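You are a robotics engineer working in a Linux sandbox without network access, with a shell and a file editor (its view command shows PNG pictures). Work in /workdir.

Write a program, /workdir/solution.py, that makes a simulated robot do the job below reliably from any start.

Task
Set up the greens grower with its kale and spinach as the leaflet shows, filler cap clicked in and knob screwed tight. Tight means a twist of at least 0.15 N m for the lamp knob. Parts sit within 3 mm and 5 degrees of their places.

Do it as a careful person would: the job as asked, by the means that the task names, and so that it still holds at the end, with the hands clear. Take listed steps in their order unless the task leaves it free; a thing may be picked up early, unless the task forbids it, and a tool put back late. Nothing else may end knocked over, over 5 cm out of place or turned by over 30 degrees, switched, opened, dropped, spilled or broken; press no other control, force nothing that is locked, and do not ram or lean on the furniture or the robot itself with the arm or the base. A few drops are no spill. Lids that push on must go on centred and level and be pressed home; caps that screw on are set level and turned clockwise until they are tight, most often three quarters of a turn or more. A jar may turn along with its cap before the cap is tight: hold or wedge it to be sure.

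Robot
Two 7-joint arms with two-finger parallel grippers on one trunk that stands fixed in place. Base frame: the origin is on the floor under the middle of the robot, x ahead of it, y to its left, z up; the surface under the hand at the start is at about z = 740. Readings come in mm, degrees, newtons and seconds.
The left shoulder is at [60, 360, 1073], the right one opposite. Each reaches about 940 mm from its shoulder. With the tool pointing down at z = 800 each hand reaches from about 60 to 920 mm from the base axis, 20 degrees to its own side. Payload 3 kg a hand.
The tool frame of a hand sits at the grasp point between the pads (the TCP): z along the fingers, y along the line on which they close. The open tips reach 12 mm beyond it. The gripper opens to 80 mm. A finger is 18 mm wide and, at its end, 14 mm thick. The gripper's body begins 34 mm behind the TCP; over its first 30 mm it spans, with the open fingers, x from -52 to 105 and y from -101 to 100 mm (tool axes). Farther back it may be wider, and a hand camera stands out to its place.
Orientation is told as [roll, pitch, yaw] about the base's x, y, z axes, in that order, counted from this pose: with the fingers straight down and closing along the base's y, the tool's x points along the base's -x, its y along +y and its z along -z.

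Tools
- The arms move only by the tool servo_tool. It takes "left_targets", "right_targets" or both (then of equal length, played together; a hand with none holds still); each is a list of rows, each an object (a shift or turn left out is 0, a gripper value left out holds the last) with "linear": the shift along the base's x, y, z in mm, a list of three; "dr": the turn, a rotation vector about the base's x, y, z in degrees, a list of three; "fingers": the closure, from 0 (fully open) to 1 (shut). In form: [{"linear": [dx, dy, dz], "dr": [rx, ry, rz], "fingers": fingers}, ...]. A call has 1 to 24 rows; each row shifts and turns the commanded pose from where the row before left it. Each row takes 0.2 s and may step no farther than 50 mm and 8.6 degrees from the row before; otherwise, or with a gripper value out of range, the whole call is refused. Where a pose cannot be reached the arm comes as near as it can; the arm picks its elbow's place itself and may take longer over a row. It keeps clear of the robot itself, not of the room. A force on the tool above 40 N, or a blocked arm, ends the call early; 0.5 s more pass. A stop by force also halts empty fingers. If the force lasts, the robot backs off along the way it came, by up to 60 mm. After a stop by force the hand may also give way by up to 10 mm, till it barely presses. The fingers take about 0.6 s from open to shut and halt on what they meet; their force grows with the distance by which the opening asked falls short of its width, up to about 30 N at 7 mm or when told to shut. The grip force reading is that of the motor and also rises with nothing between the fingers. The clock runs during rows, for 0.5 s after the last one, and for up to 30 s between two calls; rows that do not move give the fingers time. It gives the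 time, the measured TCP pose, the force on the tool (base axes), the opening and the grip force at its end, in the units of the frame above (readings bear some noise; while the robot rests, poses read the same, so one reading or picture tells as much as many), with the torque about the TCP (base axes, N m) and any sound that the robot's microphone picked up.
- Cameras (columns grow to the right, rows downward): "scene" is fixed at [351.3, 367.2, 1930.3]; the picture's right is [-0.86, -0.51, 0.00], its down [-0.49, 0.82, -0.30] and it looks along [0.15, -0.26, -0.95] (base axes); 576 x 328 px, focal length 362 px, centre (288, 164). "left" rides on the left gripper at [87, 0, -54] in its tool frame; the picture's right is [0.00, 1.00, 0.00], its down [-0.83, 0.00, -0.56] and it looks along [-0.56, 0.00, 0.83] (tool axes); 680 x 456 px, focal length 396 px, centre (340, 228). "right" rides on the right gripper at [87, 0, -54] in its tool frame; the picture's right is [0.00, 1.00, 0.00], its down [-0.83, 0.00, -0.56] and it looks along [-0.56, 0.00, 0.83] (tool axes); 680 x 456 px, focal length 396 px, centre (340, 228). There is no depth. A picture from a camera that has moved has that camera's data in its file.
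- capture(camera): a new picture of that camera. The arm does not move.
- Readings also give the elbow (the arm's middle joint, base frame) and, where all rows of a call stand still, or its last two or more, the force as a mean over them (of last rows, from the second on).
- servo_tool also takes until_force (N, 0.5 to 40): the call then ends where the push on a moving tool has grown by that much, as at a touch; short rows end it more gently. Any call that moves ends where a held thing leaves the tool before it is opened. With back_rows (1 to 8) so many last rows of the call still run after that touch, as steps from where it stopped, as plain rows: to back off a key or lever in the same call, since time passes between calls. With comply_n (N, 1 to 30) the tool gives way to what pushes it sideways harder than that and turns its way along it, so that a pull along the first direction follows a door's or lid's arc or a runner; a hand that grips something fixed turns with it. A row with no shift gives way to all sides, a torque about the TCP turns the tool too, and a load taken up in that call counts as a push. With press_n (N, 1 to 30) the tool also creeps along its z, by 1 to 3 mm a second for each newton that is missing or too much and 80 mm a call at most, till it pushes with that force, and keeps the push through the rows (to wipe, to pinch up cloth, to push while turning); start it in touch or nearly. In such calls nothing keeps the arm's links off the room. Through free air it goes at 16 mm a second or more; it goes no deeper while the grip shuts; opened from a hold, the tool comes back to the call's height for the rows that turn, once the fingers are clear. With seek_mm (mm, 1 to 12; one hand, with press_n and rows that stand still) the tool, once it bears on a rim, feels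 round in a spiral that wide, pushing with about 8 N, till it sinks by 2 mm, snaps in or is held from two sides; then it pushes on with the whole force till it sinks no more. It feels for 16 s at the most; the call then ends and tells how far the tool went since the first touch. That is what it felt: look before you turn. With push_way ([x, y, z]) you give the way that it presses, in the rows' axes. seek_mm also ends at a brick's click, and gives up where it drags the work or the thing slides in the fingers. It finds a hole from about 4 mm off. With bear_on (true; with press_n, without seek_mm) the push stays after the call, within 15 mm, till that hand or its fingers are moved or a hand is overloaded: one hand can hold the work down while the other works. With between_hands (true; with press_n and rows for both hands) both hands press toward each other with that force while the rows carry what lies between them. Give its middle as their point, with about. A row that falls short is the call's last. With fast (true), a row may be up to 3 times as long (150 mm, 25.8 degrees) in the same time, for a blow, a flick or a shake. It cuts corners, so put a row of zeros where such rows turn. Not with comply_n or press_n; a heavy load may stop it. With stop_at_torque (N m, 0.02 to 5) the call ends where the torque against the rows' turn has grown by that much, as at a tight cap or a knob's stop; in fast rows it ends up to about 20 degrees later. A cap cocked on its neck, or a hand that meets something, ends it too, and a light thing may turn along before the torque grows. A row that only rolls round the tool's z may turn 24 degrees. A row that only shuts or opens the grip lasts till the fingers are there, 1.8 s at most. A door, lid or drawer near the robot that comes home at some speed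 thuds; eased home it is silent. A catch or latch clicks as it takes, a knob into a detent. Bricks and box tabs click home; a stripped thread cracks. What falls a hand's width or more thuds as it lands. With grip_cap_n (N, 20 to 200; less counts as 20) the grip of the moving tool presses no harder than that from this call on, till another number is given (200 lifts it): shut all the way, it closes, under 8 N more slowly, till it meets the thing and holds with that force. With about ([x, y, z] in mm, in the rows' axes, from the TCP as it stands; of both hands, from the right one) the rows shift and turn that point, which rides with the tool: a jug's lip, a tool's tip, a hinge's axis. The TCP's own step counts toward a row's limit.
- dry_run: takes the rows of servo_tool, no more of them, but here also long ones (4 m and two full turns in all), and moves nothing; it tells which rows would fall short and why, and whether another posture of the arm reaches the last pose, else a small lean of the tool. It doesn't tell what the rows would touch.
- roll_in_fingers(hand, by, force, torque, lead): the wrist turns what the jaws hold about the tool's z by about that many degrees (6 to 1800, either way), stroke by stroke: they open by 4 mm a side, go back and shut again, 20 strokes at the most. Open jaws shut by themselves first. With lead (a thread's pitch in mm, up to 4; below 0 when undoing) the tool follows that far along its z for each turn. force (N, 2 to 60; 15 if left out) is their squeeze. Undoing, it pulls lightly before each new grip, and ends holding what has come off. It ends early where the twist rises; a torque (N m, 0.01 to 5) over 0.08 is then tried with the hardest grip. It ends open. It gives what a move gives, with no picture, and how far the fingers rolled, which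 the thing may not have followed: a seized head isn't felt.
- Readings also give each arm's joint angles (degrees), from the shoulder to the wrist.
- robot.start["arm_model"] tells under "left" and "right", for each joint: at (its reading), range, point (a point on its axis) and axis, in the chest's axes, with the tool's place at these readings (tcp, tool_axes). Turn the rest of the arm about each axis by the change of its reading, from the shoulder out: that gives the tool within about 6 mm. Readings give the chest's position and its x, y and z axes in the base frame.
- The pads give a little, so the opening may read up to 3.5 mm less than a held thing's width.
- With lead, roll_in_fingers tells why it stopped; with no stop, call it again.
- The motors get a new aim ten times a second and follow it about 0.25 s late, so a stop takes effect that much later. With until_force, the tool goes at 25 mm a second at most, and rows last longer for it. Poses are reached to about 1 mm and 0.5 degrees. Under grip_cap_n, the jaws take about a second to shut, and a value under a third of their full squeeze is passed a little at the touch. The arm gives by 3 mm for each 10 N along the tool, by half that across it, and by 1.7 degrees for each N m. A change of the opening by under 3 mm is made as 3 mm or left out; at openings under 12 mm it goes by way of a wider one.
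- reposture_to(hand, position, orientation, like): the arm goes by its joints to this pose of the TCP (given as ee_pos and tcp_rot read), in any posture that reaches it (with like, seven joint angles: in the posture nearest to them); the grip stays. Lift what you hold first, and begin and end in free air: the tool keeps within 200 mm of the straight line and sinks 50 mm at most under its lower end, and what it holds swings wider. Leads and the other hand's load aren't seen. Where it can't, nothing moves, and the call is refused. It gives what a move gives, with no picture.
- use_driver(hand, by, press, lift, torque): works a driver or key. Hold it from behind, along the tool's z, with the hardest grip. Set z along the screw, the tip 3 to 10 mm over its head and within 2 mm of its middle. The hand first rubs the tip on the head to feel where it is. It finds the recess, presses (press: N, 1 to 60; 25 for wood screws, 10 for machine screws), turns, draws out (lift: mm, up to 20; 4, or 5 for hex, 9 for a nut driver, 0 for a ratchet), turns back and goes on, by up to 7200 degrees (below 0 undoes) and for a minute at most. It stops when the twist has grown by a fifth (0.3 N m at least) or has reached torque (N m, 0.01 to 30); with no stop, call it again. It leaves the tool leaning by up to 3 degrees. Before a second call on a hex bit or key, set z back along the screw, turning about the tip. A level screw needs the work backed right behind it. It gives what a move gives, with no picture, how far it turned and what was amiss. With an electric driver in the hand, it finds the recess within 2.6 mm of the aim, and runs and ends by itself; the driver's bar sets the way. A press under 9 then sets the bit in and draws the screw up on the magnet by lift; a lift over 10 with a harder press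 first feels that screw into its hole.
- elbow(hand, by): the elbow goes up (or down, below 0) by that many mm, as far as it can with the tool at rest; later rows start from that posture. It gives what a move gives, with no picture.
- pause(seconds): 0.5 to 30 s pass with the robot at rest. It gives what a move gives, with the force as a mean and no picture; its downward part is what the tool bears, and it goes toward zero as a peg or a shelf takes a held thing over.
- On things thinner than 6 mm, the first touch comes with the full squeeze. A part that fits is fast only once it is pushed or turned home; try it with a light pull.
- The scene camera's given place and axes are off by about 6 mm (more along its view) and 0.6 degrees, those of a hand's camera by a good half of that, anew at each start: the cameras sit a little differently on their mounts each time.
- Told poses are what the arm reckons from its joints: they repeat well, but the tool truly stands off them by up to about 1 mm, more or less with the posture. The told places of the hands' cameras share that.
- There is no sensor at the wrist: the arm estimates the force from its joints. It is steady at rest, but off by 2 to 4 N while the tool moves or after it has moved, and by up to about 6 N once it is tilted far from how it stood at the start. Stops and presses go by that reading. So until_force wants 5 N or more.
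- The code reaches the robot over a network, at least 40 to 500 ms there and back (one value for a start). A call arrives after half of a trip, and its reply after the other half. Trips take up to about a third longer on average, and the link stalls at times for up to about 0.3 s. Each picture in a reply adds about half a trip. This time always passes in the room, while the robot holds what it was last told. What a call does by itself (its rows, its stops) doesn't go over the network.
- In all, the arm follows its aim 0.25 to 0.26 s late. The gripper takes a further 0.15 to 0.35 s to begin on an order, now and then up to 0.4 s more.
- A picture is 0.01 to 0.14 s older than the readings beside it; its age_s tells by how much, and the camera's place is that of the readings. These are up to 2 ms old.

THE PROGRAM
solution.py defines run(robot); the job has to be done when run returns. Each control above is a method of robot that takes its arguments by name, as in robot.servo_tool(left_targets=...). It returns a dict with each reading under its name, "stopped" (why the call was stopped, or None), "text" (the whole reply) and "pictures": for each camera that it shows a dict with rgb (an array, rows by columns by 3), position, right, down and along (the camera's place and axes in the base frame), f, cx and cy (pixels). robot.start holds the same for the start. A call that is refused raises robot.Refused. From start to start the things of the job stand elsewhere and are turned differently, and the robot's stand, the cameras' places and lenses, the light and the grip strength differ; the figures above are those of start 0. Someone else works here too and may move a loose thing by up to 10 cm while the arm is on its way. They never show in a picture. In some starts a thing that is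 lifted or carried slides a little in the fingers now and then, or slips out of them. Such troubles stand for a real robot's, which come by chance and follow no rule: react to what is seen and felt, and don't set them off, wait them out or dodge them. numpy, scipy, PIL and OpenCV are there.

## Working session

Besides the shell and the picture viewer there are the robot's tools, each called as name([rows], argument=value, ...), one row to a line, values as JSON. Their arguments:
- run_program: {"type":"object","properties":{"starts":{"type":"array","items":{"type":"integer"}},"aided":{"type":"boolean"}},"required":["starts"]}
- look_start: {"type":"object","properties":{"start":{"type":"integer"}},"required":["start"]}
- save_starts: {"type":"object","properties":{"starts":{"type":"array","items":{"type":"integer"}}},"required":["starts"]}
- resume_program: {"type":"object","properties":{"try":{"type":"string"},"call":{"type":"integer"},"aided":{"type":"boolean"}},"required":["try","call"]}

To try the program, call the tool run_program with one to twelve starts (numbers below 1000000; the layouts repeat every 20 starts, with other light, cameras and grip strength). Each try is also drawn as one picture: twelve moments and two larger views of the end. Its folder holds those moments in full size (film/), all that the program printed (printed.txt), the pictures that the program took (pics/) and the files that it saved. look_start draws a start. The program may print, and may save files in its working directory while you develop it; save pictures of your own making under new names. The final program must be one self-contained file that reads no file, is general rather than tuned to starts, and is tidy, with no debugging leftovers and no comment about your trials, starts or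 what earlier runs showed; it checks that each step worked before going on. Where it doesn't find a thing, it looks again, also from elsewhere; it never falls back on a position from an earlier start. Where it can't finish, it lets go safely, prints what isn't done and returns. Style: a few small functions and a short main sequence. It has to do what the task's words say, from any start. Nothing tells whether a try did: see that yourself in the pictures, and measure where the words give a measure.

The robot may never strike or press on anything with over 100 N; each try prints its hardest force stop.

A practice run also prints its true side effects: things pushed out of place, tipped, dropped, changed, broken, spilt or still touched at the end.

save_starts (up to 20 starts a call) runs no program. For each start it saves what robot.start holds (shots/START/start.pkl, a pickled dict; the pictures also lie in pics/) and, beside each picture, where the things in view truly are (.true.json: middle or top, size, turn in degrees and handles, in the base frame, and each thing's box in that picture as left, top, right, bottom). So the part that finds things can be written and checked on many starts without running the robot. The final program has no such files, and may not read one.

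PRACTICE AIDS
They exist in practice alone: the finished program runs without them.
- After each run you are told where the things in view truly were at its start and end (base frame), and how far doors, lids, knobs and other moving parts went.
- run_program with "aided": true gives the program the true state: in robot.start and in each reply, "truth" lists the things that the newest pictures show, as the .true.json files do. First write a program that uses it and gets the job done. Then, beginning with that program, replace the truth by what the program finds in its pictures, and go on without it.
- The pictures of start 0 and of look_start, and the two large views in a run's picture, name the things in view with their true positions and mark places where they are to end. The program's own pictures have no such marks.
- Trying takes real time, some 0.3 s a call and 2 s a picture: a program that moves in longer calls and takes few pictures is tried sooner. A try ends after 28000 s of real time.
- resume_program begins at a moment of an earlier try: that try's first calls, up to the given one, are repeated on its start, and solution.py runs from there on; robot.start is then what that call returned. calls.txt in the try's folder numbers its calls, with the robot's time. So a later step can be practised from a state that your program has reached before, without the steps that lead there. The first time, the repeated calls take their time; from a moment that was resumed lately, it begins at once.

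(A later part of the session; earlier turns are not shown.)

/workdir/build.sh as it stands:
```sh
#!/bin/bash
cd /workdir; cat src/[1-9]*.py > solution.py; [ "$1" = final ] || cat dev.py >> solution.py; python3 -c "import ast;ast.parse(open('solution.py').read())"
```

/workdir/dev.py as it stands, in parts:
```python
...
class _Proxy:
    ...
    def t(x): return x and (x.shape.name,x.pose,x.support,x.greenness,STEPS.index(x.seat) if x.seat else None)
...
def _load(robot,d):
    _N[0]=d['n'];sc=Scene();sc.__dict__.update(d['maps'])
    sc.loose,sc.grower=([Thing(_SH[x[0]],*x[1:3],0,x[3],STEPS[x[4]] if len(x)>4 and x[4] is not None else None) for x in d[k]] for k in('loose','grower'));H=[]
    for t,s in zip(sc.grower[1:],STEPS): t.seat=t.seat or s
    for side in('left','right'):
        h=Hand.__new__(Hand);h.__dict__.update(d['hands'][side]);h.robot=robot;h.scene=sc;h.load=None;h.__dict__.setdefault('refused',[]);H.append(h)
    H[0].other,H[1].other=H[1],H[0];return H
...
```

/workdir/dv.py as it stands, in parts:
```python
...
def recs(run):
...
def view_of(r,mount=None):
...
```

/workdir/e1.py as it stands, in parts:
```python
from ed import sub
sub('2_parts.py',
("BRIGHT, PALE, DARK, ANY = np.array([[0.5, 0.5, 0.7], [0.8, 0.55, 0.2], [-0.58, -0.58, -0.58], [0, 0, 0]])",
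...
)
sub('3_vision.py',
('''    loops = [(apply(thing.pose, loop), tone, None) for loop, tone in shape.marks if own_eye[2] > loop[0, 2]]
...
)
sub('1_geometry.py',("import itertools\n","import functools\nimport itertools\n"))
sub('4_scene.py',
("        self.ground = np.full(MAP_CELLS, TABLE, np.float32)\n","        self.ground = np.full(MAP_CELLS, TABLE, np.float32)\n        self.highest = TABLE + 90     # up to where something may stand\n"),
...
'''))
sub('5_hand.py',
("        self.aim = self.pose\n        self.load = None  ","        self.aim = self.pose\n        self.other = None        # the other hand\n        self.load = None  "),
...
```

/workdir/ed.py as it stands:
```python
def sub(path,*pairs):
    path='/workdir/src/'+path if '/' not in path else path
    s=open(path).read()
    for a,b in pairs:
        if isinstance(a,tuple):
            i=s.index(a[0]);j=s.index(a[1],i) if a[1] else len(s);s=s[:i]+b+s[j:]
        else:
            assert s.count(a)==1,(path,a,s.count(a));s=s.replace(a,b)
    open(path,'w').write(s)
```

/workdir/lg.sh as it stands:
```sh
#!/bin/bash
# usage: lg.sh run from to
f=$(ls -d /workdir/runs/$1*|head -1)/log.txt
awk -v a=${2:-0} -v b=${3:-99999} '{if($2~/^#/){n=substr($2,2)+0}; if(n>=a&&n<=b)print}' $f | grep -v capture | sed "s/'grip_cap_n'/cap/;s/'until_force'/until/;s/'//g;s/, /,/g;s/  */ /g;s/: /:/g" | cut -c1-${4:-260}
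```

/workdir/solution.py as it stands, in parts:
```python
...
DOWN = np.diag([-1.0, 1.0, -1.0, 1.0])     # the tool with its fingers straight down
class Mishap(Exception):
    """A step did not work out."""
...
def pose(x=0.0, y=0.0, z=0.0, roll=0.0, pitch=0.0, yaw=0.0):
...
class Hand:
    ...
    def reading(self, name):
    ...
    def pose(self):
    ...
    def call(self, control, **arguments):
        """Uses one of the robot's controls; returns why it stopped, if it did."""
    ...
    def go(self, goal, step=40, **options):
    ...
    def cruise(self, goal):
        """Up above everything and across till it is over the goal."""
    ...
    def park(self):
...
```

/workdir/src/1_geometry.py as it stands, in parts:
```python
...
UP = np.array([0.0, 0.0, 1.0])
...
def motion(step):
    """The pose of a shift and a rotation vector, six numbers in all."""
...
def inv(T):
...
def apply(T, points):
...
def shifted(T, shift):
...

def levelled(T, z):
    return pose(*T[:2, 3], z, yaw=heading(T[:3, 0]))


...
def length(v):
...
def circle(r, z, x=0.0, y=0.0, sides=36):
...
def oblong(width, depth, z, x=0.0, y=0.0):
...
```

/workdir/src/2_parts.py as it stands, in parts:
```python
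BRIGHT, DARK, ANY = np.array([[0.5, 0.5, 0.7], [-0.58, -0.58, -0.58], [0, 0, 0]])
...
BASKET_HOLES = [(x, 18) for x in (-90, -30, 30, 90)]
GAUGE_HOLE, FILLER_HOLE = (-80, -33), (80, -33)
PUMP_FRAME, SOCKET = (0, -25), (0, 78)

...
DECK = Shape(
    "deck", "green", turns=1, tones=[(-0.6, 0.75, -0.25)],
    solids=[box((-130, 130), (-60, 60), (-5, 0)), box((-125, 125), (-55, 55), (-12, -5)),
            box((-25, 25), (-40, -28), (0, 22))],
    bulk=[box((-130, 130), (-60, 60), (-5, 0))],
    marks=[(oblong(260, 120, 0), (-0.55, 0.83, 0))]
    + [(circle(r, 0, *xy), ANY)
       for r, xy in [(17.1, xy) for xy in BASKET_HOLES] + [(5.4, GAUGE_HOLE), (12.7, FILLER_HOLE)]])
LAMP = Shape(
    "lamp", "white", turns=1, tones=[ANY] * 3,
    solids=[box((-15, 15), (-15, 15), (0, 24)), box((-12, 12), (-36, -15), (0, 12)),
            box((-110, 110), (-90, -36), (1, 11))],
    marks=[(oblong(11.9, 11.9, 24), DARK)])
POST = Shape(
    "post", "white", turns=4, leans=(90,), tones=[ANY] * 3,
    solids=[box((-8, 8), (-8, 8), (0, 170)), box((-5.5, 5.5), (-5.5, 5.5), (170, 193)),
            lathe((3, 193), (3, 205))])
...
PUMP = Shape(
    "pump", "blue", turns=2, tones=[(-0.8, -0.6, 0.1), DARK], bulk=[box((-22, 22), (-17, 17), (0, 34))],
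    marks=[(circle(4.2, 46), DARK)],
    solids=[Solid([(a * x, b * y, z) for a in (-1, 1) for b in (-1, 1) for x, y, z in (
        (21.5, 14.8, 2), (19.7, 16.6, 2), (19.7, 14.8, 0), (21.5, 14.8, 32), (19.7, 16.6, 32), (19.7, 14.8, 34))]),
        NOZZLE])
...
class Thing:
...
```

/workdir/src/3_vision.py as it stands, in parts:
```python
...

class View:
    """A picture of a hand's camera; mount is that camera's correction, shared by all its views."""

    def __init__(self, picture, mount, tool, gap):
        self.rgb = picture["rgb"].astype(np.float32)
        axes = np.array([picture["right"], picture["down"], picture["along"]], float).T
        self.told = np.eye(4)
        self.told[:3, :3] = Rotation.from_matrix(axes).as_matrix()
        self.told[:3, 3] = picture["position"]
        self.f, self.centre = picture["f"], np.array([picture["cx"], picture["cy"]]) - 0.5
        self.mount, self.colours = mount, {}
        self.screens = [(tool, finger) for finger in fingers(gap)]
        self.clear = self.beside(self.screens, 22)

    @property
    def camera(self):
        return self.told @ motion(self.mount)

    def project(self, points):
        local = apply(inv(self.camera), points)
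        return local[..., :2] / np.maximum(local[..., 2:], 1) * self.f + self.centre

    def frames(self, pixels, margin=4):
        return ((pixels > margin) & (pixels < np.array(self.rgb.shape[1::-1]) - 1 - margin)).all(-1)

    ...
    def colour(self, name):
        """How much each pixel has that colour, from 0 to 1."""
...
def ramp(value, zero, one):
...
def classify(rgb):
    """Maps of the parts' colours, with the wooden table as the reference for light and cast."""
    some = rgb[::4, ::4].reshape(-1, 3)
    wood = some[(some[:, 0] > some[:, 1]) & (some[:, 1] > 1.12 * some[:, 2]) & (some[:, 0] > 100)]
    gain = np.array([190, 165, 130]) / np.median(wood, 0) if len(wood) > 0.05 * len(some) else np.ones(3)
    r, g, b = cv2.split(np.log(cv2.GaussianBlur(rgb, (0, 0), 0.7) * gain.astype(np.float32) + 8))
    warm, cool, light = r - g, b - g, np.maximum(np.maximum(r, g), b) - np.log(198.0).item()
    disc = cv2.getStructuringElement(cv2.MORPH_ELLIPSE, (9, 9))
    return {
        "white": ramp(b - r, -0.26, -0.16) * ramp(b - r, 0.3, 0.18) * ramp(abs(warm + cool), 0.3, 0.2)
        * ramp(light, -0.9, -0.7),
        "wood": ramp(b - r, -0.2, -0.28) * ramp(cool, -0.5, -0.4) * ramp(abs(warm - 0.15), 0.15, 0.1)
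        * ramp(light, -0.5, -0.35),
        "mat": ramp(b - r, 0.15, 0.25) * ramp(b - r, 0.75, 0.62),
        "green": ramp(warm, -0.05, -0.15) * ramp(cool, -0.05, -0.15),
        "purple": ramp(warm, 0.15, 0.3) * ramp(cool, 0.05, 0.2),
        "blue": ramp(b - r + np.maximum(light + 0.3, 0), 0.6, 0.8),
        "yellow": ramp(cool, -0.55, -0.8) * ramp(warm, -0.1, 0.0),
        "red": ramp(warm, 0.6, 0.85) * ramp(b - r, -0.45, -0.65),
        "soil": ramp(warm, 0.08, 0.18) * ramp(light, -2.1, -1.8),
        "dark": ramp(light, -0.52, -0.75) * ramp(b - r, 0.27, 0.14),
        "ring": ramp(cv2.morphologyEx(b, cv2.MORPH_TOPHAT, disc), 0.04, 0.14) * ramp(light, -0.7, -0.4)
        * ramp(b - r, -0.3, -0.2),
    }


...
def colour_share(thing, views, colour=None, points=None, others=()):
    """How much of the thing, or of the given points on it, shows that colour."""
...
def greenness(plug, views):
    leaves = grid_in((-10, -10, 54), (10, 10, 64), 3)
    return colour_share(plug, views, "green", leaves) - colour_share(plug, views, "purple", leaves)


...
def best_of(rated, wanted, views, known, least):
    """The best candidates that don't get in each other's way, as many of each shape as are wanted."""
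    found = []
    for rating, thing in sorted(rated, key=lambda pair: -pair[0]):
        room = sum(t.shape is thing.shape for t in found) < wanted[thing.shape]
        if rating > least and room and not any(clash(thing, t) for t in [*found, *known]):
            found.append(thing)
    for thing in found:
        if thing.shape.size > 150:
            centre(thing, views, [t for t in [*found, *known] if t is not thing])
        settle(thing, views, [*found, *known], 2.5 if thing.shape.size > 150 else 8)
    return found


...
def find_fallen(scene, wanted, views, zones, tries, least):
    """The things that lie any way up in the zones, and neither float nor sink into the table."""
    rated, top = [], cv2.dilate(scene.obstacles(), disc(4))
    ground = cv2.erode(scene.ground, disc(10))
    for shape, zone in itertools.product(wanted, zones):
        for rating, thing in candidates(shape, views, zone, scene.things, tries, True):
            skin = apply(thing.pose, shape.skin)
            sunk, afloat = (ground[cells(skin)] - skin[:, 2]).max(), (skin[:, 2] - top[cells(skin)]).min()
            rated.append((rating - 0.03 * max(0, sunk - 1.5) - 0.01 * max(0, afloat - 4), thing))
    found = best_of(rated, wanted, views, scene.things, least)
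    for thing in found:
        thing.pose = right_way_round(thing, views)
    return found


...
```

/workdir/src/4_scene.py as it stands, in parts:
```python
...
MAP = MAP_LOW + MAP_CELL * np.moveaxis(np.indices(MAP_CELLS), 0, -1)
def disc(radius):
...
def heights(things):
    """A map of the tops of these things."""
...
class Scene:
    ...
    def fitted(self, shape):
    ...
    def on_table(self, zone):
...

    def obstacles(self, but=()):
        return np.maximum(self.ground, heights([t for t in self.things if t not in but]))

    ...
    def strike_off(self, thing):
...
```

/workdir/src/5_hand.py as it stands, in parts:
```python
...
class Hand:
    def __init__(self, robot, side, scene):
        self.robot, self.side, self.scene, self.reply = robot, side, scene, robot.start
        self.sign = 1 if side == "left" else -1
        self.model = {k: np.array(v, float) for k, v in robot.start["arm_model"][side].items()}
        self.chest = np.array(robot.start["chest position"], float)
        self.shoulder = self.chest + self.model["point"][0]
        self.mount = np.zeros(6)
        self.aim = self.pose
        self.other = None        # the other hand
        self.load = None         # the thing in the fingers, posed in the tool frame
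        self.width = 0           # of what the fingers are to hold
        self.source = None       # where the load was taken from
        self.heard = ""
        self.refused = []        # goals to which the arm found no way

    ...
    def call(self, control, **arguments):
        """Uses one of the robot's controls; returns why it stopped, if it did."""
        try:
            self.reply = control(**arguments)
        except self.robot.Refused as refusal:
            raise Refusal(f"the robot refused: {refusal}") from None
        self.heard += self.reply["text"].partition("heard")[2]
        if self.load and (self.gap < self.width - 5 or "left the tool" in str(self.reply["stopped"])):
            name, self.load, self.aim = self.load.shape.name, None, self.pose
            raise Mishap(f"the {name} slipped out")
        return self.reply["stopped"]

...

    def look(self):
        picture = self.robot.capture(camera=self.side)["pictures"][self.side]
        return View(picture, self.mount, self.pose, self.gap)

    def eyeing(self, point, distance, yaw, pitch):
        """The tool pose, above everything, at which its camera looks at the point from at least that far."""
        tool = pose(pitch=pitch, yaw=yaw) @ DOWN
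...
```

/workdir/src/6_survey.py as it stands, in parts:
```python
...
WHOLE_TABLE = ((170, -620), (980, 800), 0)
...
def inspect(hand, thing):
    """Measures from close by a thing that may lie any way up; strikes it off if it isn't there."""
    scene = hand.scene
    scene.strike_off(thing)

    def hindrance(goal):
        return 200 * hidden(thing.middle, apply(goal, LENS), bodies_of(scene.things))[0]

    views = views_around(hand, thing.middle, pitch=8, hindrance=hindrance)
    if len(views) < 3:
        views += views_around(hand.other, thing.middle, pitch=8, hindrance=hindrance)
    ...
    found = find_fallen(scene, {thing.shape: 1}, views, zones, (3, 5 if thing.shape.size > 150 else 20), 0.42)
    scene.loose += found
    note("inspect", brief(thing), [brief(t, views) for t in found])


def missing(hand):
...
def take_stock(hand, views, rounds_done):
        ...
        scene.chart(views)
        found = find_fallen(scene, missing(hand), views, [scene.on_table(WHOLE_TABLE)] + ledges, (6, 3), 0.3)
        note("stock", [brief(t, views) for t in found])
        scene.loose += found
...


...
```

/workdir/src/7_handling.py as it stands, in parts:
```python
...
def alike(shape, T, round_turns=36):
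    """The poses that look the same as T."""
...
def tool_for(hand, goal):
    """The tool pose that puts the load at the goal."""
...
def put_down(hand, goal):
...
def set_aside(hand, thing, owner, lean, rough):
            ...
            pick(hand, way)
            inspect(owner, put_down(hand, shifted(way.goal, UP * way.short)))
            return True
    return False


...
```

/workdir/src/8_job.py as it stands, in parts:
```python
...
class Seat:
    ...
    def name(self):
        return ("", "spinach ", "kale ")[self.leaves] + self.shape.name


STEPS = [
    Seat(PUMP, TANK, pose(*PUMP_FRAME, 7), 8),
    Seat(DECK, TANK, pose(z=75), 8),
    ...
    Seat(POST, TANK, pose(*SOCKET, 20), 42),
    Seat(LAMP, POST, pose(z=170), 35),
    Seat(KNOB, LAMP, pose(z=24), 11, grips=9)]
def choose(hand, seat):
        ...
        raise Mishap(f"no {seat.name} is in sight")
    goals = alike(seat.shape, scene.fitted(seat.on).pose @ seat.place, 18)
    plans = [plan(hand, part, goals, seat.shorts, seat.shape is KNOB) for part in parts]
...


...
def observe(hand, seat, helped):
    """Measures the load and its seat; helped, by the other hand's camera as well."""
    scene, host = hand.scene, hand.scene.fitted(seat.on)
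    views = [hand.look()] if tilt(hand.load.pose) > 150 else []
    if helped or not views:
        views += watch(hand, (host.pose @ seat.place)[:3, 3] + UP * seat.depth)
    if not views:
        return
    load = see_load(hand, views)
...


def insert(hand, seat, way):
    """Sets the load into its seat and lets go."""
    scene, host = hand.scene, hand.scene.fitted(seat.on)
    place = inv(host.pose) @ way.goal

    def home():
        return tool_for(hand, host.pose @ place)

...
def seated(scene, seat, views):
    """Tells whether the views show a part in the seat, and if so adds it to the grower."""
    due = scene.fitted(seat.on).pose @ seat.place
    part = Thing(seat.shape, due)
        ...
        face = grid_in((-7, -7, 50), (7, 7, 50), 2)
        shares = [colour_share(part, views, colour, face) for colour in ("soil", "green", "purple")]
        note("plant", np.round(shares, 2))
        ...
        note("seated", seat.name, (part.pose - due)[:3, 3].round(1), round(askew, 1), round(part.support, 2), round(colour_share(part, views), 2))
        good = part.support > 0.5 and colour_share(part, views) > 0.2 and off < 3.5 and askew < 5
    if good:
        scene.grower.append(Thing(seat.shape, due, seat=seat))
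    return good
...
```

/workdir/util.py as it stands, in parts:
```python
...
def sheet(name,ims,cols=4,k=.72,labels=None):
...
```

```bash
cd /workdir && cat > /tmp/e.py <<'E'
import sys; sys.path.insert(0,'/workdir')
from ed import sub
sub('3_vision.py',
('''        "purple":''','''        "leaf": ramp(warm, -0.05, -0.15) * ramp(cool, -0.28, -0.42),
        "purple":'''),
('colour_share(plug, views, "green", leaves)','colour_share(plug, views, "leaf", leaves)'),
('ground = cv2.erode(scene.ground, disc(10))','ground = cv2.erode(scene.floor(), disc(10))'))
sub('4_scene.py',('''    def obstacles(self''','''    def floor(self):
        """The height below which no part can lie: the ground, and the fitted deck but for its holes."""
        deck = self.fitted(DECK)
        if not deck:
            return self.ground
        holes = [length(MAP - apply(deck.pose, [*xy, 0])[:2]) < r for r, xy in HOLES]
        return np.maximum(self.ground, heights([deck]) * ~np.any(holes, axis=0))

    def obstacles(self'''))
sub('2_parts.py',('''    marks=[(oblong(260, 120, 0), (-0.55, 0.83, 0))]
    + [(circle(r, 0, *xy), ANY)
       for r, xy in [(17.1, xy) for xy in BASKET_HOLES] + [(5.4, GAUGE_HOLE), (12.7, FILLER_HOLE)]])''','''    marks=[(oblong(260, 120, 0), (-0.55, 0.83, 0))] + [(circle(r, 0, *xy), ANY) for r, xy in HOLES])'''),
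('PUMP_FRAME, SOCKET =','HOLES = [(17.1, xy) for xy in BASKET_HOLES] + [(5.4, GAUGE_HOLE), (12.7, FILLER_HOLE)]\nPUMP_FRAME, SOCKET ='))
sub('8_job.py',('("soil", "green", "purple")','("soil", "leaf", "purple")'))
sub('6_survey.py',('''    """Measures from close by a thing that may lie any way up; strikes it off if it isn't there."""
    scene = hand.scene
    scene.strike_off(thing)
''','''    """Looks from close by for a thing that may lie any way up, and adds it to the scene if it is there."""
    scene = hand.scene
'''),
('''        found = find_fallen(scene, missing(hand), views, [scene.on_table(WHOLE_TABLE)] + ledges, (6, 3), 0.3)
''','''        wanted = {shape: count + 1 for shape, count in missing(hand).items()}
        found = find_fallen(scene, wanted, views, [scene.on_table(WHOLE_TABLE)] + ledges, (6, 3), 0.3)
'''),
('''        scene.loose += found
        for thing in found:
            inspect(hand, thing)
''','''        for thing in found:
            if thing.shape in missing(hand):
                inspect(hand, thing)
'''))
sub('7_handling.py',('''            inspect(owner, put_down(hand, shifted(way.goal, UP * way.short)))
''','''            laid = put_down(hand, shifted(way.goal, UP * way.short))
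            hand.scene.strike_off(laid)
            inspect(owner, laid)
'''))
E
python3 /tmp/e.py; export OMP_NUM_THREADS=1 OPENBLAS_NUM_THREADS=1; python3 a4.py a > o1.txt 2>&1 & python3 a4.py b > o2.txt 2>&1; wait; cat o1.txt o2.txt | sed 's/np.float64//g;s/np.float32//g' | sed -n '3,7p;12,$p'; ./lg.sh 016_start65 78 96 170 | grep -v "^[0-9]* #.*repos l"; ./lg.sh 016_start63 445 510 170 | grep -v "#.*repos.*{}"
```

```text
016_start65 (278, 280, 282) [] 1
016_start65 (294, 296, 298) [] 1
016_start65 (316, 318, 320) [] 2
016_start63 (282, 284, 286) [] 1
016_start63 (298, 300, 302) [(('plu', 659, -278, 781, 0, 1.0), [-0.0, -0.0, 1.0], (0.84), (0.71))] 1
[(('plu', 738, -35, 755, 78, 0.64), (0.54), (0.0)), (('plu', 883, 202, 780, 31, 0.59), (0.43), (0.0))] 11.649620771408081
[(('plu', 651, -339, 774, 14, 0.65), (0.47), (0.3)), (('plu', 694, -35, 753, 89, 0.56), (0.42), (0.0))] 19.993507385253906
[] 11.526765584945679
[(('plu', 660, -278, 781, 0, 0.99), (0.77), (0.72))] 21.17668390274048
158 #78 servo r {n:3,d:[0.3,0.2,-113.2]} [609.1,21.1,812.7] [0.3,-0.2,84.0] F [0.0,-0.6,-0.3] g 43.5 29.1 
158 fit pump [79] d [1.08 0.86 0.03] [-0. -0. 0.2] sup 0.67
158 fit pump [79] d [ 0.97 0.88 -2.89] [-0. -0. 0.2] sup 0.67
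158 fit pump [79] d [ 0.84 0.84 -3.55] [ 0. -0. 0.1] sup 0.17
158 fit pump [79] d [0.96 0.51 1.2 ] [ 0.1 -0. 0. ] sup 0.25
158 fit pump [79] d [-0.03 0.33 -2.15] [ 0.1 -0. -0. ] sup 0.21
158 fit pump [79] d [2.68 0.83 0.82] [-0.1 3.5 0.2] sup 0.58
158 fit pump [79] d [-0.51 0.9 -1.25] [ 0. -0.4 0.2] sup 0.80
158 fit pump [79] d [ 4.45 0.85 -1.4 ] [0. 1.2 0.1] sup 0.40
158 fit pump [79] d [-2.55 0.91 -1.38] [ 0.1 -7.4 0.2] sup 0.75
158 fit pump [79] d [ 1.23 0.47 -3.73] [-0. -2.3 0.2] sup 0.42
158 fit pump [79] d [-0.1 0.92 -3.96] [ 0. -1.3 0.1] sup 0.28
158 fit pump [79] d [ 2.41 1.06 -1.78] [ 0. -7.4 0.2] sup 0.54
158 fit pump [79] d [-1.05 1.14 -1.79] [ 0.2 -1.1 -0.5] sup 0.25
158 fit pump [79] d [ 0.96 0.54 -1.65] [ 0.1 -0.7 0.1] sup 0.23
158 fit pump [79] d [1.83 0.74 0.39] [ 0.1 -3. 0.1] sup 0.24
158 fit pump [79] d [ 1.82 0.66 -3.17] [0.1 2.2 0.1] sup 0.26
158 fit pump [79] d [ 0.25 0.87 -0.72] [0. 0.2 0. ] sup 0.14
158 fit tank [79] d [-0.02 -0.17 -0. ] [0. 0. 0.1] sup 0.88
159 #80 servo r {n:2,d:[1.0,0.8,-18.1]} [610.2,22.6,794.0] [0.3,-0.2,84.0] F [0.6,-1.6,0.4] g 43.5 28.7 
161 #81 servo r {until:6,n:9,d:[0.0,0.0,-17.0]} [610.1,22.6,789.2] [0.1,-0.4,83.9] F [1.8,-0.3,1.4] g 43.5 29.0 STOP row 6 (right hand):force 
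161 depth pump [0.21 0.54 7.18]
162 #82 servo r {n:2,d:[0.0,0.0,16.0]} [609.7,22.4,805.4] [0.1,-0.4,83.9] F [-0.7,-1.2,-1.1] g 43.5 29.5 
163 #83 servo r {n:1,d:[-0.2,-0.5,6.8]} [610.2,21.5,812.2] [0.0,0.4,83.9] F [-0.7,-1.6,-0.2] g 43.5 28.9 
163 #85 REFUSED reposture_to it found no way there; nothing moved [457.0,-66.0,1011.0] [0.0,-8.0,30.0] [49.0,9.0,-0.0,117.0,-10.0,53.0,85.0]
174 #91 servo r {n:2,d:[0.6,0.2,-18.8]} [610.4,21.6,793.0] [-0.1,0.3,83.9] F [-0.8,-1.4,1.6] g 43.5 29.0 
176 #92 servo r {until:6,n:9,d:[0.0,0.0,-17.0]} [610.9,22.4,789.3] [-0.1,0.3,83.9] F [-1.4,-0.4,2.0] g 43.5 29.0 STOP row 5 (right hand):force 
176 depth pump [0.43 0.11 8.11]
181 #93 servo r {press_n:8,seek_mm:4,n:3,d:[0,0,0]} [607.8,22.5,782.2] [0.1,0.1,83.9] F [0.1,-1.8,1.5] g 43.5 28.9 STOP row 3 (right hand):it sank and bears again,or is h
181 depth after seek pump [-2.67 0.21 1.01]
182 #94 servo r {n:1,d:[0,0,0],f:0.33} [607.8,22.6,782.3] [0.0,0.1,83.9] F [0.0,-1.1,1.5] g 53.5 0.1 
183 #95 servo r {n:4,d:[0.0,0.0,50.0]} [608.2,22.7,831.8] [0.0,0.1,83.9] F [-0.5,-0.1,1.0] g 53.5 0.1 
183 fit pump [96] d [-2.48 0.6 1.46] [ 1. -0.3 0.1] sup 0.87
183 seated pump [-2.4 1. 1.5] 1.1 0.87 0.02
808 #445 servo l {n:3,d:[0.0,0.0,-118.3]} [571.3,397.8,826.1] [-0.1,0.0,90.1] F [0.4,2.0,0.2] g 26.4 0.1 
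808 fit post [446] d [ 0.4 1.54 -0.09] [-0.2 0.3 -0.1] sup 0.90
810 #447 servo l {n:1,d:[0.3,1.5,-30.0]} [572.0,399.3,796.9] [0.1,0.3,89.5] F [0.7,1.6,1.9] g 26.4 0.1 
812 #448 servo l {until:8,n:6,d:[0.0,0.0,-30.0]} [571.2,398.9,766.1] [0.1,0.3,89.5] F [0.1,0.6,1.3] g 26.4 0.1 
813 #449 servo l {cap:200,n:2,d:[0,0,0],f:1.0} [571.8,399.6,766.1] [0.1,0.4,89.5] F [-0.5,1.2,1.9] g 15.6 23.8 
815 #450 servo l {n:3,d:[0.0,0.0,30.0]} [571.8,399.5,795.8] [0.1,0.4,89.5] F [0.4,0.2,-1.5] g 15.6 24.0 
816 #451 servo l {n:4,d:[0.0,0.0,148.3]} [571.3,399.1,944.6] [0.2,0.4,89.6] F [1.3,0.9,-0.7] g 15.6 24.1 
823 #453 servo l {n:3,d:[0.0,0.0,-90.4]} [588.1,1.1,951.7] [-120.3,89.7,143.0] F [-1.2,1.0,2.1] g 15.6 24.8 
823 #454 REFUSED reposture_to it found no way there; nothing moved [414.0,4.0,1058.0] [0.0,-8.0,0.0] [47.0,-9.0,0.0,132.0,-7.0,51.0,52.0]
823 #455 REFUSED reposture_to it found no way there; nothing moved [438.0,91.0,1058.0] [0.0,-8.0,-30.0] [52.0,7.0,-0.0,112.0,-9.0,60.0,87.0]
825 #456 servo l {n:2,d:[0.0,0.0,-18.0]} [588.4,2.0,933.8] [-117.3,89.6,145.9] F [-0.4,1.7,2.3] g 15.6 23.9 
829 #457 servo l {until:6,n:13,d:[0.0,0.0,-51.0]} [588.0,1.3,886.5] [-121.5,89.6,141.7] F [0.1,1.6,1.8] g 15.6 24.0 STOP row 13 (left hand):force 
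829 depth post [-0.32 -0.11 -1.06]
830 #458 servo l {n:1,d:[0,0,0],f:0.68} [588.0,1.3,886.5] [-122.7,89.6,140.6] F [0.0,1.4,1.6] g 25.7 0.1 
832 #459 servo l {n:4,d:[0.0,0.0,50.0]} [588.0,2.1,936.0] [-118.6,89.6,144.7] F [-0.3,1.4,3.3] g 25.7 0.0 
834 #460 servo l {n:5,d:[0.0,0.0,179.1]} [588.5,1.5,1116.1] [-102.3,89.6,161.0] F [-0.6,1.3,4.3] g 25.7 0.1 
839 #462 servo l {n:1,d:[0,0,0],f:0.0} [504.9,135.6,1054.5] [0.0,0.2,-29.8] F [1.3,0.0,0.9] g 79.9 0.1 
843 fit deck [463,465] d [-0.11 0.13 0.13] [-0. 0. 0.] sup 0.81
843 fit post [463,465] d [-0.04 -0.04 0.33] [-0. 0.1 0.6] sup 0.90
843 seated post [-0.2 -0.1 0.3] 0.1 0.9 0.81
843 STEP 17 lamp after call 463
843 plan lamp [11]
847 #467 servo l {n:1,d:[0,0,0],f:0.5} [691.9,420.6,1055.2] [0.0,0.1,89.7] F [1.0,0.6,1.4] g 40.1 0.0 
850 #468 servo l {n:6,d:[0.0,0.0,-221.6]} [692.2,420.3,834.0] [0.0,0.1,89.7] F [0.0,0.7,1.5] g 40.1 0.1 
850 fit lamp [469] d [ 0.28 0.1 -0.37] [ 0. -0. 0.2] sup 0.92
851 #470 servo l {n:1,d:[0.3,0.3,-30.4]} [691.9,420.5,802.9] [0.0,0.1,89.7] F [1.1,-0.3,1.2] g 40.1 0.1 
853 #471 servo l {until:8,n:6,d:[0.0,0.0,-30.0]} [692.0,420.4,773.5] [0.0,0.1,89.7] F [0.6,1.0,2.1] g 40.1 0.0 
855 #472 servo l {cap:200,n:2,d:[0,0,0],f:1.0} [692.0,420.5,773.6] [0.0,0.1,89.7] F [0.7,0.9,0.8] g 30.0 23.9 
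856 #473 servo l {n:3,d:[0.0,0.0,30.0]} [691.3,420.8,803.0] [0.0,0.1,89.7] F [1.7,0.4,-0.7] g 30.0 24.3 
859 #474 servo l {n:7,d:[0.0,0.0,252.0]} [691.5,420.4,1054.8] [0.0,0.1,89.7] F [1.6,0.8,-0.5] g 30.0 23.7 
861 fit lamp [476] d [-2.32 0.73 -0.01] [-0.1 -0. 0. ] sup 0.93
861 fit deck [476] d [0.02 0.1 0. ] [-0. 0. -0.1] sup 0.58
861 fit post [476] d [ 0.22 -0.05 0.01] [-0.1 0.1 -0. ] sup 0.90
863 #477 servo l {n:2,d:[-2.1,-0.3,-42.1]} [586.8,4.5,1012.6] [-0.5,0.1,-7.2] F [0.9,-0.5,0.2] g 30.0 24.2 
863 fit lamp [478] d [ 0.58 -1.2 -0.05] [-0.1 0. 0.3] sup 0.85
863 fit deck [478] d [-0.04 -0.31 -0. ] [ 0. -0. 0.1] sup 0.55
863 fit post [478] d [0.25 0.01 0.01] [-0. 0.1 -0. ] sup 0.86
865 #479 servo l {n:2,d:[1.4,0.8,-18.0]} [588.1,4.7,995.0] [-0.5,0.2,-6.6] F [-0.1,0.4,-0.3] g 30.0 23.9 
869 #480 servo l {until:6,n:12,d:[0.0,0.0,-44.0]} [588.0,4.3,955.7] [-0.5,0.2,-6.7] F [0.1,0.8,1.8] g 30.0 24.2 STOP row 12 (left hand):force 
869 depth lamp [ 0.18 -0.24 -0.34]
870 #481 servo l {n:1,d:[0,0,0],f:0.5} [588.0,4.2,955.7] [-0.5,0.2,-6.7] F [0.0,0.7,2.0] g 39.8 0.0 
872 #482 servo l {n:4,d:[0.0,0.0,50.0]} [587.5,4.7,1005.5] [-0.5,0.2,-6.7] F [1.1,0.4,1.8] g 39.8 0.0 
872 fit lamp [483] d [ 0.32 3.47 -2.6 ] [-3.8 0.2 -0.2] sup 0.84
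872 seated lamp [ 0.2 2.8 -0.1] 3.8 0.84 1.0
872 STEP 18 knob after call 481
872 plan knob [0]
874 #484 servo l {n:2,d:[0.0,0.0,49.3]} [587.6,4.9,1055.2] [-0.5,0.2,-6.7] F [0.4,0.5,0.8] g 39.8 0.1 
882 #487 servo r {n:1,d:[0,0,0],f:0.51} [799.1,-232.0,1055.3] [0.0,0.1,10.1] F [-1.9,-1.1,2.8] g 39.4 0.0 
884 #488 servo r {n:6,d:[0.0,0.0,-230.1]} [798.8,-231.9,825.6] [-0.1,0.1,10.1] F [-1.5,0.2,-0.6] g 39.4 0.0 
884 fit knob [489] d [-0.46 0.37 -0.17] [-0. -0. -0.1] sup 0.88
884 end knob 1 0.06
884 end knob 0 0.0
886 #490 servo r {n:1,d:[-0.5,0.4,-30.2]} [798.5,-231.7,795.6] [-0.1,0.1,10.1] F [-2.2,-2.1,-0.1] g 39.4 0.1 
888 #491 servo r {until:8,n:6,d:[0.0,0.0,-30.0]} [798.7,-231.8,765.0] [-0.1,0.1,10.1] F [-0.6,0.2,2.8] g 39.4 0.0 
890 #492 servo r {cap:200,n:2,d:[0,0,0],f:1.0} [798.8,-231.7,765.2] [0.0,0.1,10.1] F [-0.5,0.2,2.9] g 29.3 24.3 
891 #493 servo r {n:3,d:[0.0,0.0,30.0]} [798.5,-232.2,794.7] [0.0,0.1,10.1] F [-1.4,-0.9,-1.7] g 29.3 24.0 
893 #494 servo r {n:7,d:[0.0,0.0,260.2]} [798.5,-231.6,1055.6] [0.0,0.2,10.1] F [-1.9,-0.8,-1.0] g 29.3 24.2 
896 fit knob [496] d [-0.03 0.43 0.35] [-0. 0.3 -0. ] sup 0.97
896 fit deck [496] d [-1.15 0.5 0. ] [ 0. 0. -0.1] sup 0.91
896 fit lamp [496] d [ 0.16 2.66 -0.04] [-0.2 -0.2 -0.2] sup 0.55
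898 #497 servo r {n:2,d:[-1.2,2.9,-50.2]} [587.7,6.6,1004.8] [-0.2,0.1,33.1] F [-1.4,-0.4,1.3] g 29.3 24.2 
898 fit knob [498] d [-1.84 -0.3 -0.03] [0. 0. 0.] sup 1.00
898 fit deck [498] d [0.11 0.07 0.01] [ 0. -0. -0.] sup 0.89
898 fit lamp [498] d [-0.38 0.77 -0.03] [-0.4 0.2 0.7] sup 0.69
899 #499 servo r {n:2,d:[-1.5,0.2,-17.8]} [586.3,6.6,986.9] [-0.2,0.2,33.6] F [-2.3,-2.3,2.4] g 29.3 24.0 
902 #500 servo r {until:6,n:11,d:[0.0,0.0,-20.0]} [587.6,7.5,978.6] [-0.3,0.1,33.6] F [-1.0,-0.7,0.9] g 29.3 23.5 STOP row 9 (right hand):force 
902 depth knob [0.75 0.45 6.56]
967 #501 roll_ r {by:1200,force:25,torque:0.22,lead:1.25} [586.3,5.5,975.5] [-0.1,-0.4,-66.4] F [0.5,1.0,0.8] g 45.8 0.0 fingers rolled:1000.0 / strokes:7
967 screw [-0.55 -1.55 3.46]
1030 #502 roll_ r {by:1200,force:25,torque:0.22,lead:1.25} [587.5,5.9,973.0] [0.1,-0.2,-67.0] F [0.0,0.3,0.4] g 45.1 0.0 fingers rolled:900.0 / strokes:6
1030 screw [ 0.65 -1.15 0.96]
1067 #503 roll_ r {by:1200,force:25,torque:0.22,lead:1.25} [587.0,5.5,972.3] [-0.6,-0.2,50.1] F [-0.4,0.7,-0.1] g 44.9 0.1 STOP the twist at the wrist rose to the torque 
1067 screw [ 0.15 -1.55 0.26]
1069 #504 servo r {n:1,d:[0,0,0],f:0.51} [587.0,5.5,972.3] [-0.5,-0.2,50.1] F [-0.4,0.7,0.0] g 38.9 0.1 
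1070 #505 servo r {n:4,d:[0.0,0.0,50.0]} [587.3,5.1,1022.1] [-0.5,-0.2,50.1] F [-0.2,1.3,1.4] g 38.9 0.0 
1070 fit knob [506] d [-1.46 -0.7 -0.06] [-0.6 -1.1 -0.2] sup 1.00
1070 seated knob [-1.3 -0.8 -0.1] 1.2 1.0 1.0
1072 #507 servo r {n:2,d:[0.0,0.0,41.7]} [586.9,5.3,1063.6] [-0.5,-0.2,50.1] F [-1.1,0.6,-0.9] g 38.9 0.1 
```

```bash
cd /workdir && cat > a6.py <<'E'
from dv import *
for run in ('016_start65','016_start63'):
  R=recs(run)
  for side in('left','right'):
    D=[];N=[]
    for n,r in R.items():
        if r['side']!=side: continue
        p=r['pic'];D.append(apply(inv(r['tool']),p['position']));N.append(n)
    D=np.array(D);print(run,side,D.mean(0).round(2),D.std(0).round(2),abs(D-D.mean(0)).max(0).round(1))
    if run[-1]=='5' and side=='right': print([(n,d.round(1).tolist()) for n,d in zip(N,D) if 66<n<100])
E
python3 a6.py; ./lg.sh 016_start65 66 78 150 | grep -v "^[0-9]* #"|head -5; grep "right mount" runs/016*/log.txt
```

```text
016_start65 left [ 86.22   0.38 -53.55] [0.56 0.41 0.25] [1.1 0.9 0.6]
016_start65 right [ 87.22  -0.18 -53.54] [0.47 0.71 0.3 ] [1.4 1.7 1.2]
[(70, [87.0, -0.9, -53.6]), (77, [87.3, -0.4, -53.6]), (79, [87.7, 1.2, -53.3]), (84, [87.4, 0.5, -53.7]), (96, [87.2, 0.4, -53.7])]
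016_start63 left [ 8.626e+01 -7.000e-02 -5.358e+01] [0.37 0.45 0.26] [1.  1.  0.6]
016_start63 right [ 87.1    0.34 -53.55] [0.39 0.49 0.37] [1.3 1.4 1.2]
126 parts [(kno,812,-226,758,0,0.96),(bas,482,-261,766,0,0.95),(dom,740,-324,766,0,0.9),(fil,827,-142,758,0,0.9),(dom,741,-155,766,0,0.88),(bas,593,-2
126 right mount [ 5.02 0.11 1.21 -0.16 0.04 0.1 ] [611.3 46.1 740. ] 0.9699863574351978
126 STEP 0 pump after call 66
126 plan pump [53]
145 fit pump [70] d [0.1 0.21 0.19] [-0. 0. -0.1] sup 0.93
runs/016_start62/log.txt:172 right mount [-0.56 -2.54 -3.79 -0.02  0.2   0.17] [557.7 168.7 740. ] 0.5145389088895043
runs/016_start63/log.txt:117 right mount [ 2.29  1.43  0.05 -0.38 -0.13  0.16] [596.9  81.6 740. ] 0.9421593830334191
runs/016_start64/log.txt:81 right mount [-3.2  -2.08  1.28 -0.09 -0.    0.02] [582.1  36.3 740. ] 0.9838165879973028
runs/016_start65/log.txt:126 right mount [ 5.02  0.11  1.21 -0.16  0.04  0.1 ] [611.3  46.1 740. ] 0.9699863574351978
```

```bash
cd /workdir && cat resume.sh; ./resume.sh 016_start65 0; cat >> solution.py <<'E'
def _EXP(L,R):
    L.park();R.cruise(pose(560,-100,1000,yaw=60)@DOWN)
    for d in ((0,0,-60),(20,0,-50),(0,10,60),(1,0,-18)):
        R.go(shifted(R.aim,d));print('reply',R.reply['time_s'],R.reading('ee_pos'),R.reading('tcp_rot'),R.aim[:3,3])
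        for i in range(3):
            r=R.robot.r.capture(camera='right');p=r['pictures']['right']
            if 'right_ee_pos' not in r: print(r.keys());break
            T=pose(*r['right_ee_pos'],*r['right_tcp_rot'])@DOWN
            print('  cap',r['time_s'],r['right_ee_pos'],r['right_tcp_rot'],apply(inv(T),p['position']).round(2),(np.array(p['along'])@T[:3,:3]).round(4))
            if i==1: R.robot.pause(seconds=1)
    raise Mishap('done')
E
```

```text
#!/bin/bash
# usage: resume.sh RUN step [upto]
cd /workdir; ./build.sh; d=$(ls -d runs/$1*|head -1); f=$d/state$(printf %02d $2).z
echo "_STATE='$(base64 -w0 $f)';_UPTO=${3:-99}" >> solution.py; grep "STEP $2 " $d/log.txt; basename $d
126 STEP 0 pump after call 66
016_start65
```

resume_program(try="016_start65", call=66)

```text
start 65: the program ran to its end; ended at 136 s after 10 calls; force stops 0; side effects: none; picture: runs/017_start65/film.png
truly, at the start (base frame, mm): grower tank middle [693.0, 100.0, 775.0], turned -17.0 degrees; water pump middle [813.0, -82.0, 771.0], turned -90.0 degrees; planting deck middle [774.0, 429.0, 765.0], turned -90.0 degrees; net basket middle [615.0, -84.0, 774.0], turned 166.0 degrees; kale plug middle [667.0, -226.0, 773.0], turned -90.0 degrees; clear dome middle [741.0, -82.0, 767.0], turned -90.0 degrees; net basket middle [593.0, -154.0, 774.0], turned -90.0 degrees; kale plug middle [669.0, -92.0, 773.0], turned 96.0 degrees; clear dome middle [741.0, -154.0, 767.0], turned -90.0 degrees; net basket middle [593.0, -226.0, 774.0], turned -90.0 degrees; spinach plug middle [653.0, -345.0, 765.0], turned 146.0 degrees; clear dome middle [741.0, -226.0, 767.0], turned -90.0 degrees; net basket middle [482.0, -260.0, 766.0], turned 66.0 degrees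; spinach plug middle [648.0, -166.0, 773.0], turned 158.0 degrees; clear dome middle [740.0, -324.0, 767.0], turned 174.0 degrees; water gauge middle [813.0, -298.0, 784.0], turned -90.0 degrees
truly, at the end (base frame, mm): grower tank middle [614.0, 65.0, 775.0], turned -6.0 degrees; water pump middle [813.0, -82.0, 771.0], turned -90.0 degrees; planting deck middle [774.0, 429.0, 765.0], turned -90.0 degrees; net basket middle [615.0, -84.0, 774.0], turned 166.0 degrees; kale plug middle [667.0, -226.0, 773.0], turned -90.0 degrees; clear dome middle [741.0, -82.0, 767.0], turned -90.0 degrees; net basket middle [593.0, -154.0, 774.0], turned -90.0 degrees; kale plug middle [669.0, -92.0, 773.0], turned 96.0 degrees; clear dome middle [741.0, -154.0, 767.0], turned -90.0 degrees; net basket middle [593.0, -226.0, 774.0], turned -90.0 degrees; spinach plug middle [653.0, -345.0, 765.0], turned 146.0 degrees; clear dome middle [741.0, -226.0, 767.0], turned -90.0 degrees; net basket middle [482.0, -260.0, 766.0], turned 66.0 degrees; spinach plug middle [648.0, -166.0, 773.0], turned 158.0 degrees; clear dome middle [740.0, -324.0, 767.0], turned 174.0 degrees; lamp post middle [561.0, 431.0, 763.0], turned 55.0 degrees
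reply 129.0 [ 560.1 -100.4  940. ] [-0.2  0.  59.9] [ 560. -100.  940.]
dict_keys(['stopped', 'text', 'taken', 'pictures'])
reply 130.5 [ 579.9 -100.3  890.1] [-0.2 -0.1 59.9] [ 580. -100.  890.]
dict_keys(['stopped', 'text', 'taken', 'pictures'])
reply 132.0 [579.8 -89.7 950.1] [-0.2 -0.1 59.9] [580. -90. 950.]
dict_keys(['stopped', 'text', 'taken', 'pictures'])
reply 133.3 [580.9 -90.4 932.6] [-0.2 -0.1 59.9] [581. -90. 932.]
dict_keys(['stopped', 'text', 'taken', 'pictures'])
stopped done
```

```bash
cd /workdir && ./resume.sh 016_start65 0; cat >> solution.py <<'E'
def _EXP(L,R):
    L.park();R.cruise(pose(560,-100,1000,yaw=60)@DOWN)
    for d in ((0,0,-60),(20,0,-50),(0,10,60),(1,0,-18)):
        R.go(shifted(R.aim,d));print(R.aim[:3,3])
        for i in range(3):
            T=R.pose;p=R.robot.r.capture(camera='right')['pictures']['right']
            print(' ',R.reply['time_s'],R.reading('ee_pos'),R.reading('tcp_rot'),np.round(p['position'],2),apply(inv(T),p['position']).round(2),(np.array(p['right'])@T[:3,:3]).round(4))
            R.call(R.robot.pause,seconds=.5+i)
    raise Mishap('done')
E
```

```text
126 STEP 0 pump after call 66
016_start65
```

resume_program(try="016_start65", call=66)

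```text
start 65: the program ran to its end; ended at 167 s after 30 calls; force stops 0; side effects: none; picture: runs/018_start65/film.png
truly, at the start (base frame, mm): grower tank middle [693.0, 100.0, 775.0], turned -17.0 degrees; water pump middle [813.0, -82.0, 771.0], turned -90.0 degrees; planting deck middle [774.0, 429.0, 765.0], turned -90.0 degrees; net basket middle [615.0, -84.0, 774.0], turned 166.0 degrees; kale plug middle [667.0, -226.0, 773.0], turned -90.0 degrees; clear dome middle [741.0, -82.0, 767.0], turned -90.0 degrees; net basket middle [593.0, -154.0, 774.0], turned -90.0 degrees; kale plug middle [669.0, -92.0, 773.0], turned 96.0 degrees; clear dome middle [741.0, -154.0, 767.0], turned -90.0 degrees; net basket middle [593.0, -226.0, 774.0], turned -90.0 degrees; spinach plug middle [653.0, -345.0, 765.0], turned 146.0 degrees; clear dome middle [741.0, -226.0, 767.0], turned -90.0 degrees; net basket middle [482.0, -260.0, 766.0], turned 66.0 degrees; spinach plug middle [648.0, -166.0, 773.0], turned 158.0 degrees; clear dome middle [740.0, -324.0, 767.0], turned 174.0 degrees; water gauge middle [813.0, -298.0, 784.0], turned -90.0 degrees
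truly, at the end (base frame, mm): grower tank middle [614.0, 65.0, 775.0], turned -6.0 degrees; water pump middle [813.0, -82.0, 771.0], turned -90.0 degrees; planting deck middle [774.0, 429.0, 765.0], turned -90.0 degrees; net basket middle [615.0, -84.0, 774.0], turned 166.0 degrees; kale plug middle [667.0, -226.0, 773.0], turned -90.0 degrees; clear dome middle [741.0, -82.0, 767.0], turned -90.0 degrees; net basket middle [593.0, -154.0, 774.0], turned -90.0 degrees; kale plug middle [669.0, -92.0, 773.0], turned 96.0 degrees; clear dome middle [741.0, -154.0, 767.0], turned -90.0 degrees; net basket middle [593.0, -226.0, 774.0], turned -90.0 degrees; spinach plug middle [653.0, -345.0, 765.0], turned 146.0 degrees; clear dome middle [741.0, -226.0, 767.0], turned -90.0 degrees; net basket middle [482.0, -260.0, 766.0], turned 66.0 degrees; spinach plug middle [648.0, -166.0, 773.0], turned 158.0 degrees; clear dome middle [740.0, -324.0, 767.0], turned 174.0 degrees; lamp post middle [561.0, 431.0, 763.0], turned 55.0 degrees
[ 560. -100.  940.]
  129.0 [ 559.9 -100.1  939.9] [-0.2  0.  59.9] [ 515.9 -176.   993.6] [ 87.73  -0.19 -53.7 ] [-1.2000e-03  1.0001e+00  2.0000e-04]
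  130.6 [ 560.  -100.   940.2] [-0.2 -0.1 59.9] [ 515.9 -175.9  993.8] [ 87.69  -0.1  -53.75] [-1.1e-03  1.0e+00  4.0e-04]
  133.2 [ 560.  -100.   940.2] [-0.2 -0.1 59.9] [ 515.9 -175.9  993.8] [ 87.69  -0.1  -53.75] [-1.1e-03  1.0e+00  3.0e-04]
[ 580. -100.  890.]
  138.0 [ 580.3 -100.   890.7] [-0.2 -0.1 59.9] [ 535.8 -175.8  943.7] [ 87.8    0.3  -53.15] [-6.0000e-04  1.0001e+00  1.0000e-04]
  139.6 [ 579.9 -100.   890.4] [-0.2 -0.1 59.9] [ 535.7 -175.8  943.7] [ 8.765e+01  4.000e-02 -5.345e+01] [-7.e-04  1.e+00  3.e-04]
  142.2 [ 579.9 -100.   890.4] [-0.2 -0.1 59.9] [ 535.7 -175.8  943.7] [ 8.765e+01  4.000e-02 -5.345e+01] [-8.e-04  1.e+00  3.e-04]
[580. -90. 950.]
  146.9 [579.6 -90.5 949.7] [-0.2  0.  59.9] [ 535.8 -165.9 1003.6] [ 87.2   -0.11 -53.9 ] [-1.1e-03  1.0e+00  3.0e-04]
  148.5 [580.1 -90.4 949.7] [-0.2 -0.1 59.9] [ 535.9 -165.9 1003.4] [ 87.39   0.19 -53.85] [-1.e-03  1.e+00  2.e-04]
  151.1 [580.1 -90.4 949.8] [-0.2 -0.1 59.9] [ 535.9 -165.9 1003.4] [ 87.39   0.19 -53.75] [-1.1e-03  1.0e+00  3.0e-04]
[581. -90. 932.]
  155.8 [580.8 -89.3 931.9] [-0.2 -0.1 59.9] [ 536.2 -165.3  985.2] [ 88.03   0.28 -53.46] [-1.4e-03  1.0e+00  3.0e-04]
  157.5 [580.7 -89.4 931.6] [-0.2 -0.1 59.9] [ 536.1 -165.3  985.3] [ 87.94   0.33 -53.86] [-1.4e-03  1.0e+00  3.0e-04]
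  160.1 [580.7 -89.4 931.6] [-0.2 -0.1 59.9] [ 536.1 -165.3  985.3] [ 87.94   0.33 -53.86] [-1.4e-03  1.0e+00  3.0e-04]
stopped done
```

```bash
cd /workdir && cat > /tmp/e.py <<'E'
import sys; sys.path.insert(0,'/workdir')
from ed import sub
sub('3_vision.py',('''class View:
    """A picture of a hand's camera; mount is that camera's correction, shared by all its views."""
''','''def camera_pose(picture):
    axes = np.array([picture["right"], picture["down"], picture["along"]], float).T
    return motion([*picture["position"], *Rotation.from_matrix(axes).as_rotvec(degrees=True)])


class View:
    """A picture of a hand's camera; mount is that camera's correction, shared by all its views."""
'''),(('        self.rgb = picture','        self.f, self.centre'),'''        self.rgb, self.told = picture["rgb"].astype(np.float32), camera_pose(picture)
'''))
sub('5_hand.py',('''        self.aim = self.pose
        self.other = None ''','''        self.rigs = []           # the camera's pose in the tool frame, as told at each picture
        self.pose = self.aim = self.read_pose()
        self.other = None '''),
('''    @property
    def pose(self):
''','''    def read_pose(self):
'''),
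('''        self.heard += self''','''        self.pose = self.read_pose()
        self.heard += self'''),
('''    def look(self):
        picture = self.robot.capture(camera=self.side)["pictures"][self.side]
''','''    def look(self):
        """Takes a picture; its place gives the tool's pose with less noise than the readings do."""
        picture = self.robot.capture(camera=self.side)["pictures"][self.side]
        self.rigs.append(inv(self.read_pose()) @ camera_pose(picture))
        self.pose = camera_pose(picture) @ inv(np.mean(self.rigs, axis=0))
'''))
sub('1_geometry.py',('''def levelled(T, z):
    return pose(*T[:2, 3], z, yaw''','''def levelled(T, z=None):
    return pose(*T[:2, 3], z or T[2, 3], yaw'''))
sub('8_job.py',('return tool_for(hand, host.pose @ place)','return tool_for(hand, levelled(host.pose @ place))'),
('goals = alike(seat.shape, scene.fitted(seat.on).pose @ seat.place, 18)','goals = alike(seat.shape, seat.pose_in(scene), 18)'),
('place = inv(host.pose) @ way.goal','place = seat.place @ inv(seat.pose_in(scene)) @ way.goal'),
('''        return ("", "spinach ", "kale ")[self.leaves] + self.shape.name
''','''        return ("", "spinach ", "kale ")[self.leaves] + self.shape.name

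    def pose_in(self, scene):
        return levelled(scene.fitted(self.on).pose @ self.place)
'''),
('(host.pose @ seat.place)[:3, 3] + UP','seat.pose_in(scene)[:3, 3] + UP'),
('due = scene.fitted(seat.on).pose @ seat.place','due = seat.pose_in(scene)'),
('and off < 3.5 and askew < 5','and off < 3.5 + seat.sags and askew < 5 + seat.sags'),
('Thing(seat.shape, due, seat=seat)','Thing(seat.shape, part.pose if seat.sags else due, seat=seat)'),
('''begins

''','''begins
    sags: float = 0          # by how many mm and degrees it may sag in its seat

'''),('Seat(LAMP, POST, pose(z=170), 35)','Seat(LAMP, POST, pose(z=170), 35, sags=3)'))
sub('8_job.py',('''    scene, host = hand.scene, hand.scene.fitted(seat.on)
    place = seat.place @ inv(seat.pose_in(scene)) @ way.goal

    def home():
        return tool_for(hand, levelled(host.pose @ place))
''','''    scene = hand.scene
    turn = inv(seat.pose_in(scene)) @ way.goal

    def home():
        return tool_for(hand, seat.pose_in(scene) @ turn)
'''))
E
python3 /tmp/e.py; sed -i "s/h.__dict__.setdefault('refused',\[\]);/h.__dict__.setdefault('refused',[]);h.__dict__.setdefault('rigs',[]);h.pose=h.read_pose();/" dv.py dev.py; ./build.sh; python3 - <<'E'
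from dv import *
R=recs('016_start65');r=R[96];v=view_of(r);t=Thing(PUMP,r['fits'][0]['after']);print(colour_share(t,[v]))
u=v.project(apply(t.pose,[0,10,34])).astype(int);print(v.rgb[u[1],u[0]],np.median(v.rgb.reshape(-1,3),0))
some = v.rgb[::4, ::4].reshape(-1, 3)
wood = some[(some[:, 0] > some[:, 1]) & (some[:, 1] > 1.12 * some[:, 2]) & (some[:, 0] > 100)];print(len(wood)/len(some),np.median(wood,0))
E
```

```text
0.054731134
[46. 44. 44.] [122. 111. 103.]
0.11140350877192982 [141. 123. 106.]
```

```bash
cd /workdir && python3 - <<'E'
from dv import *
R=recs('016_start65');ims=[]
for n in (79,96):
    v=view_of(R[n]);ims+=[v.rgb.astype(np.uint8),np.repeat((255*v.colour('blue')).astype(np.uint8)[...,None],3,2)]
sheet('a',ims,4,.45)
E
```

```text
(no output)
```

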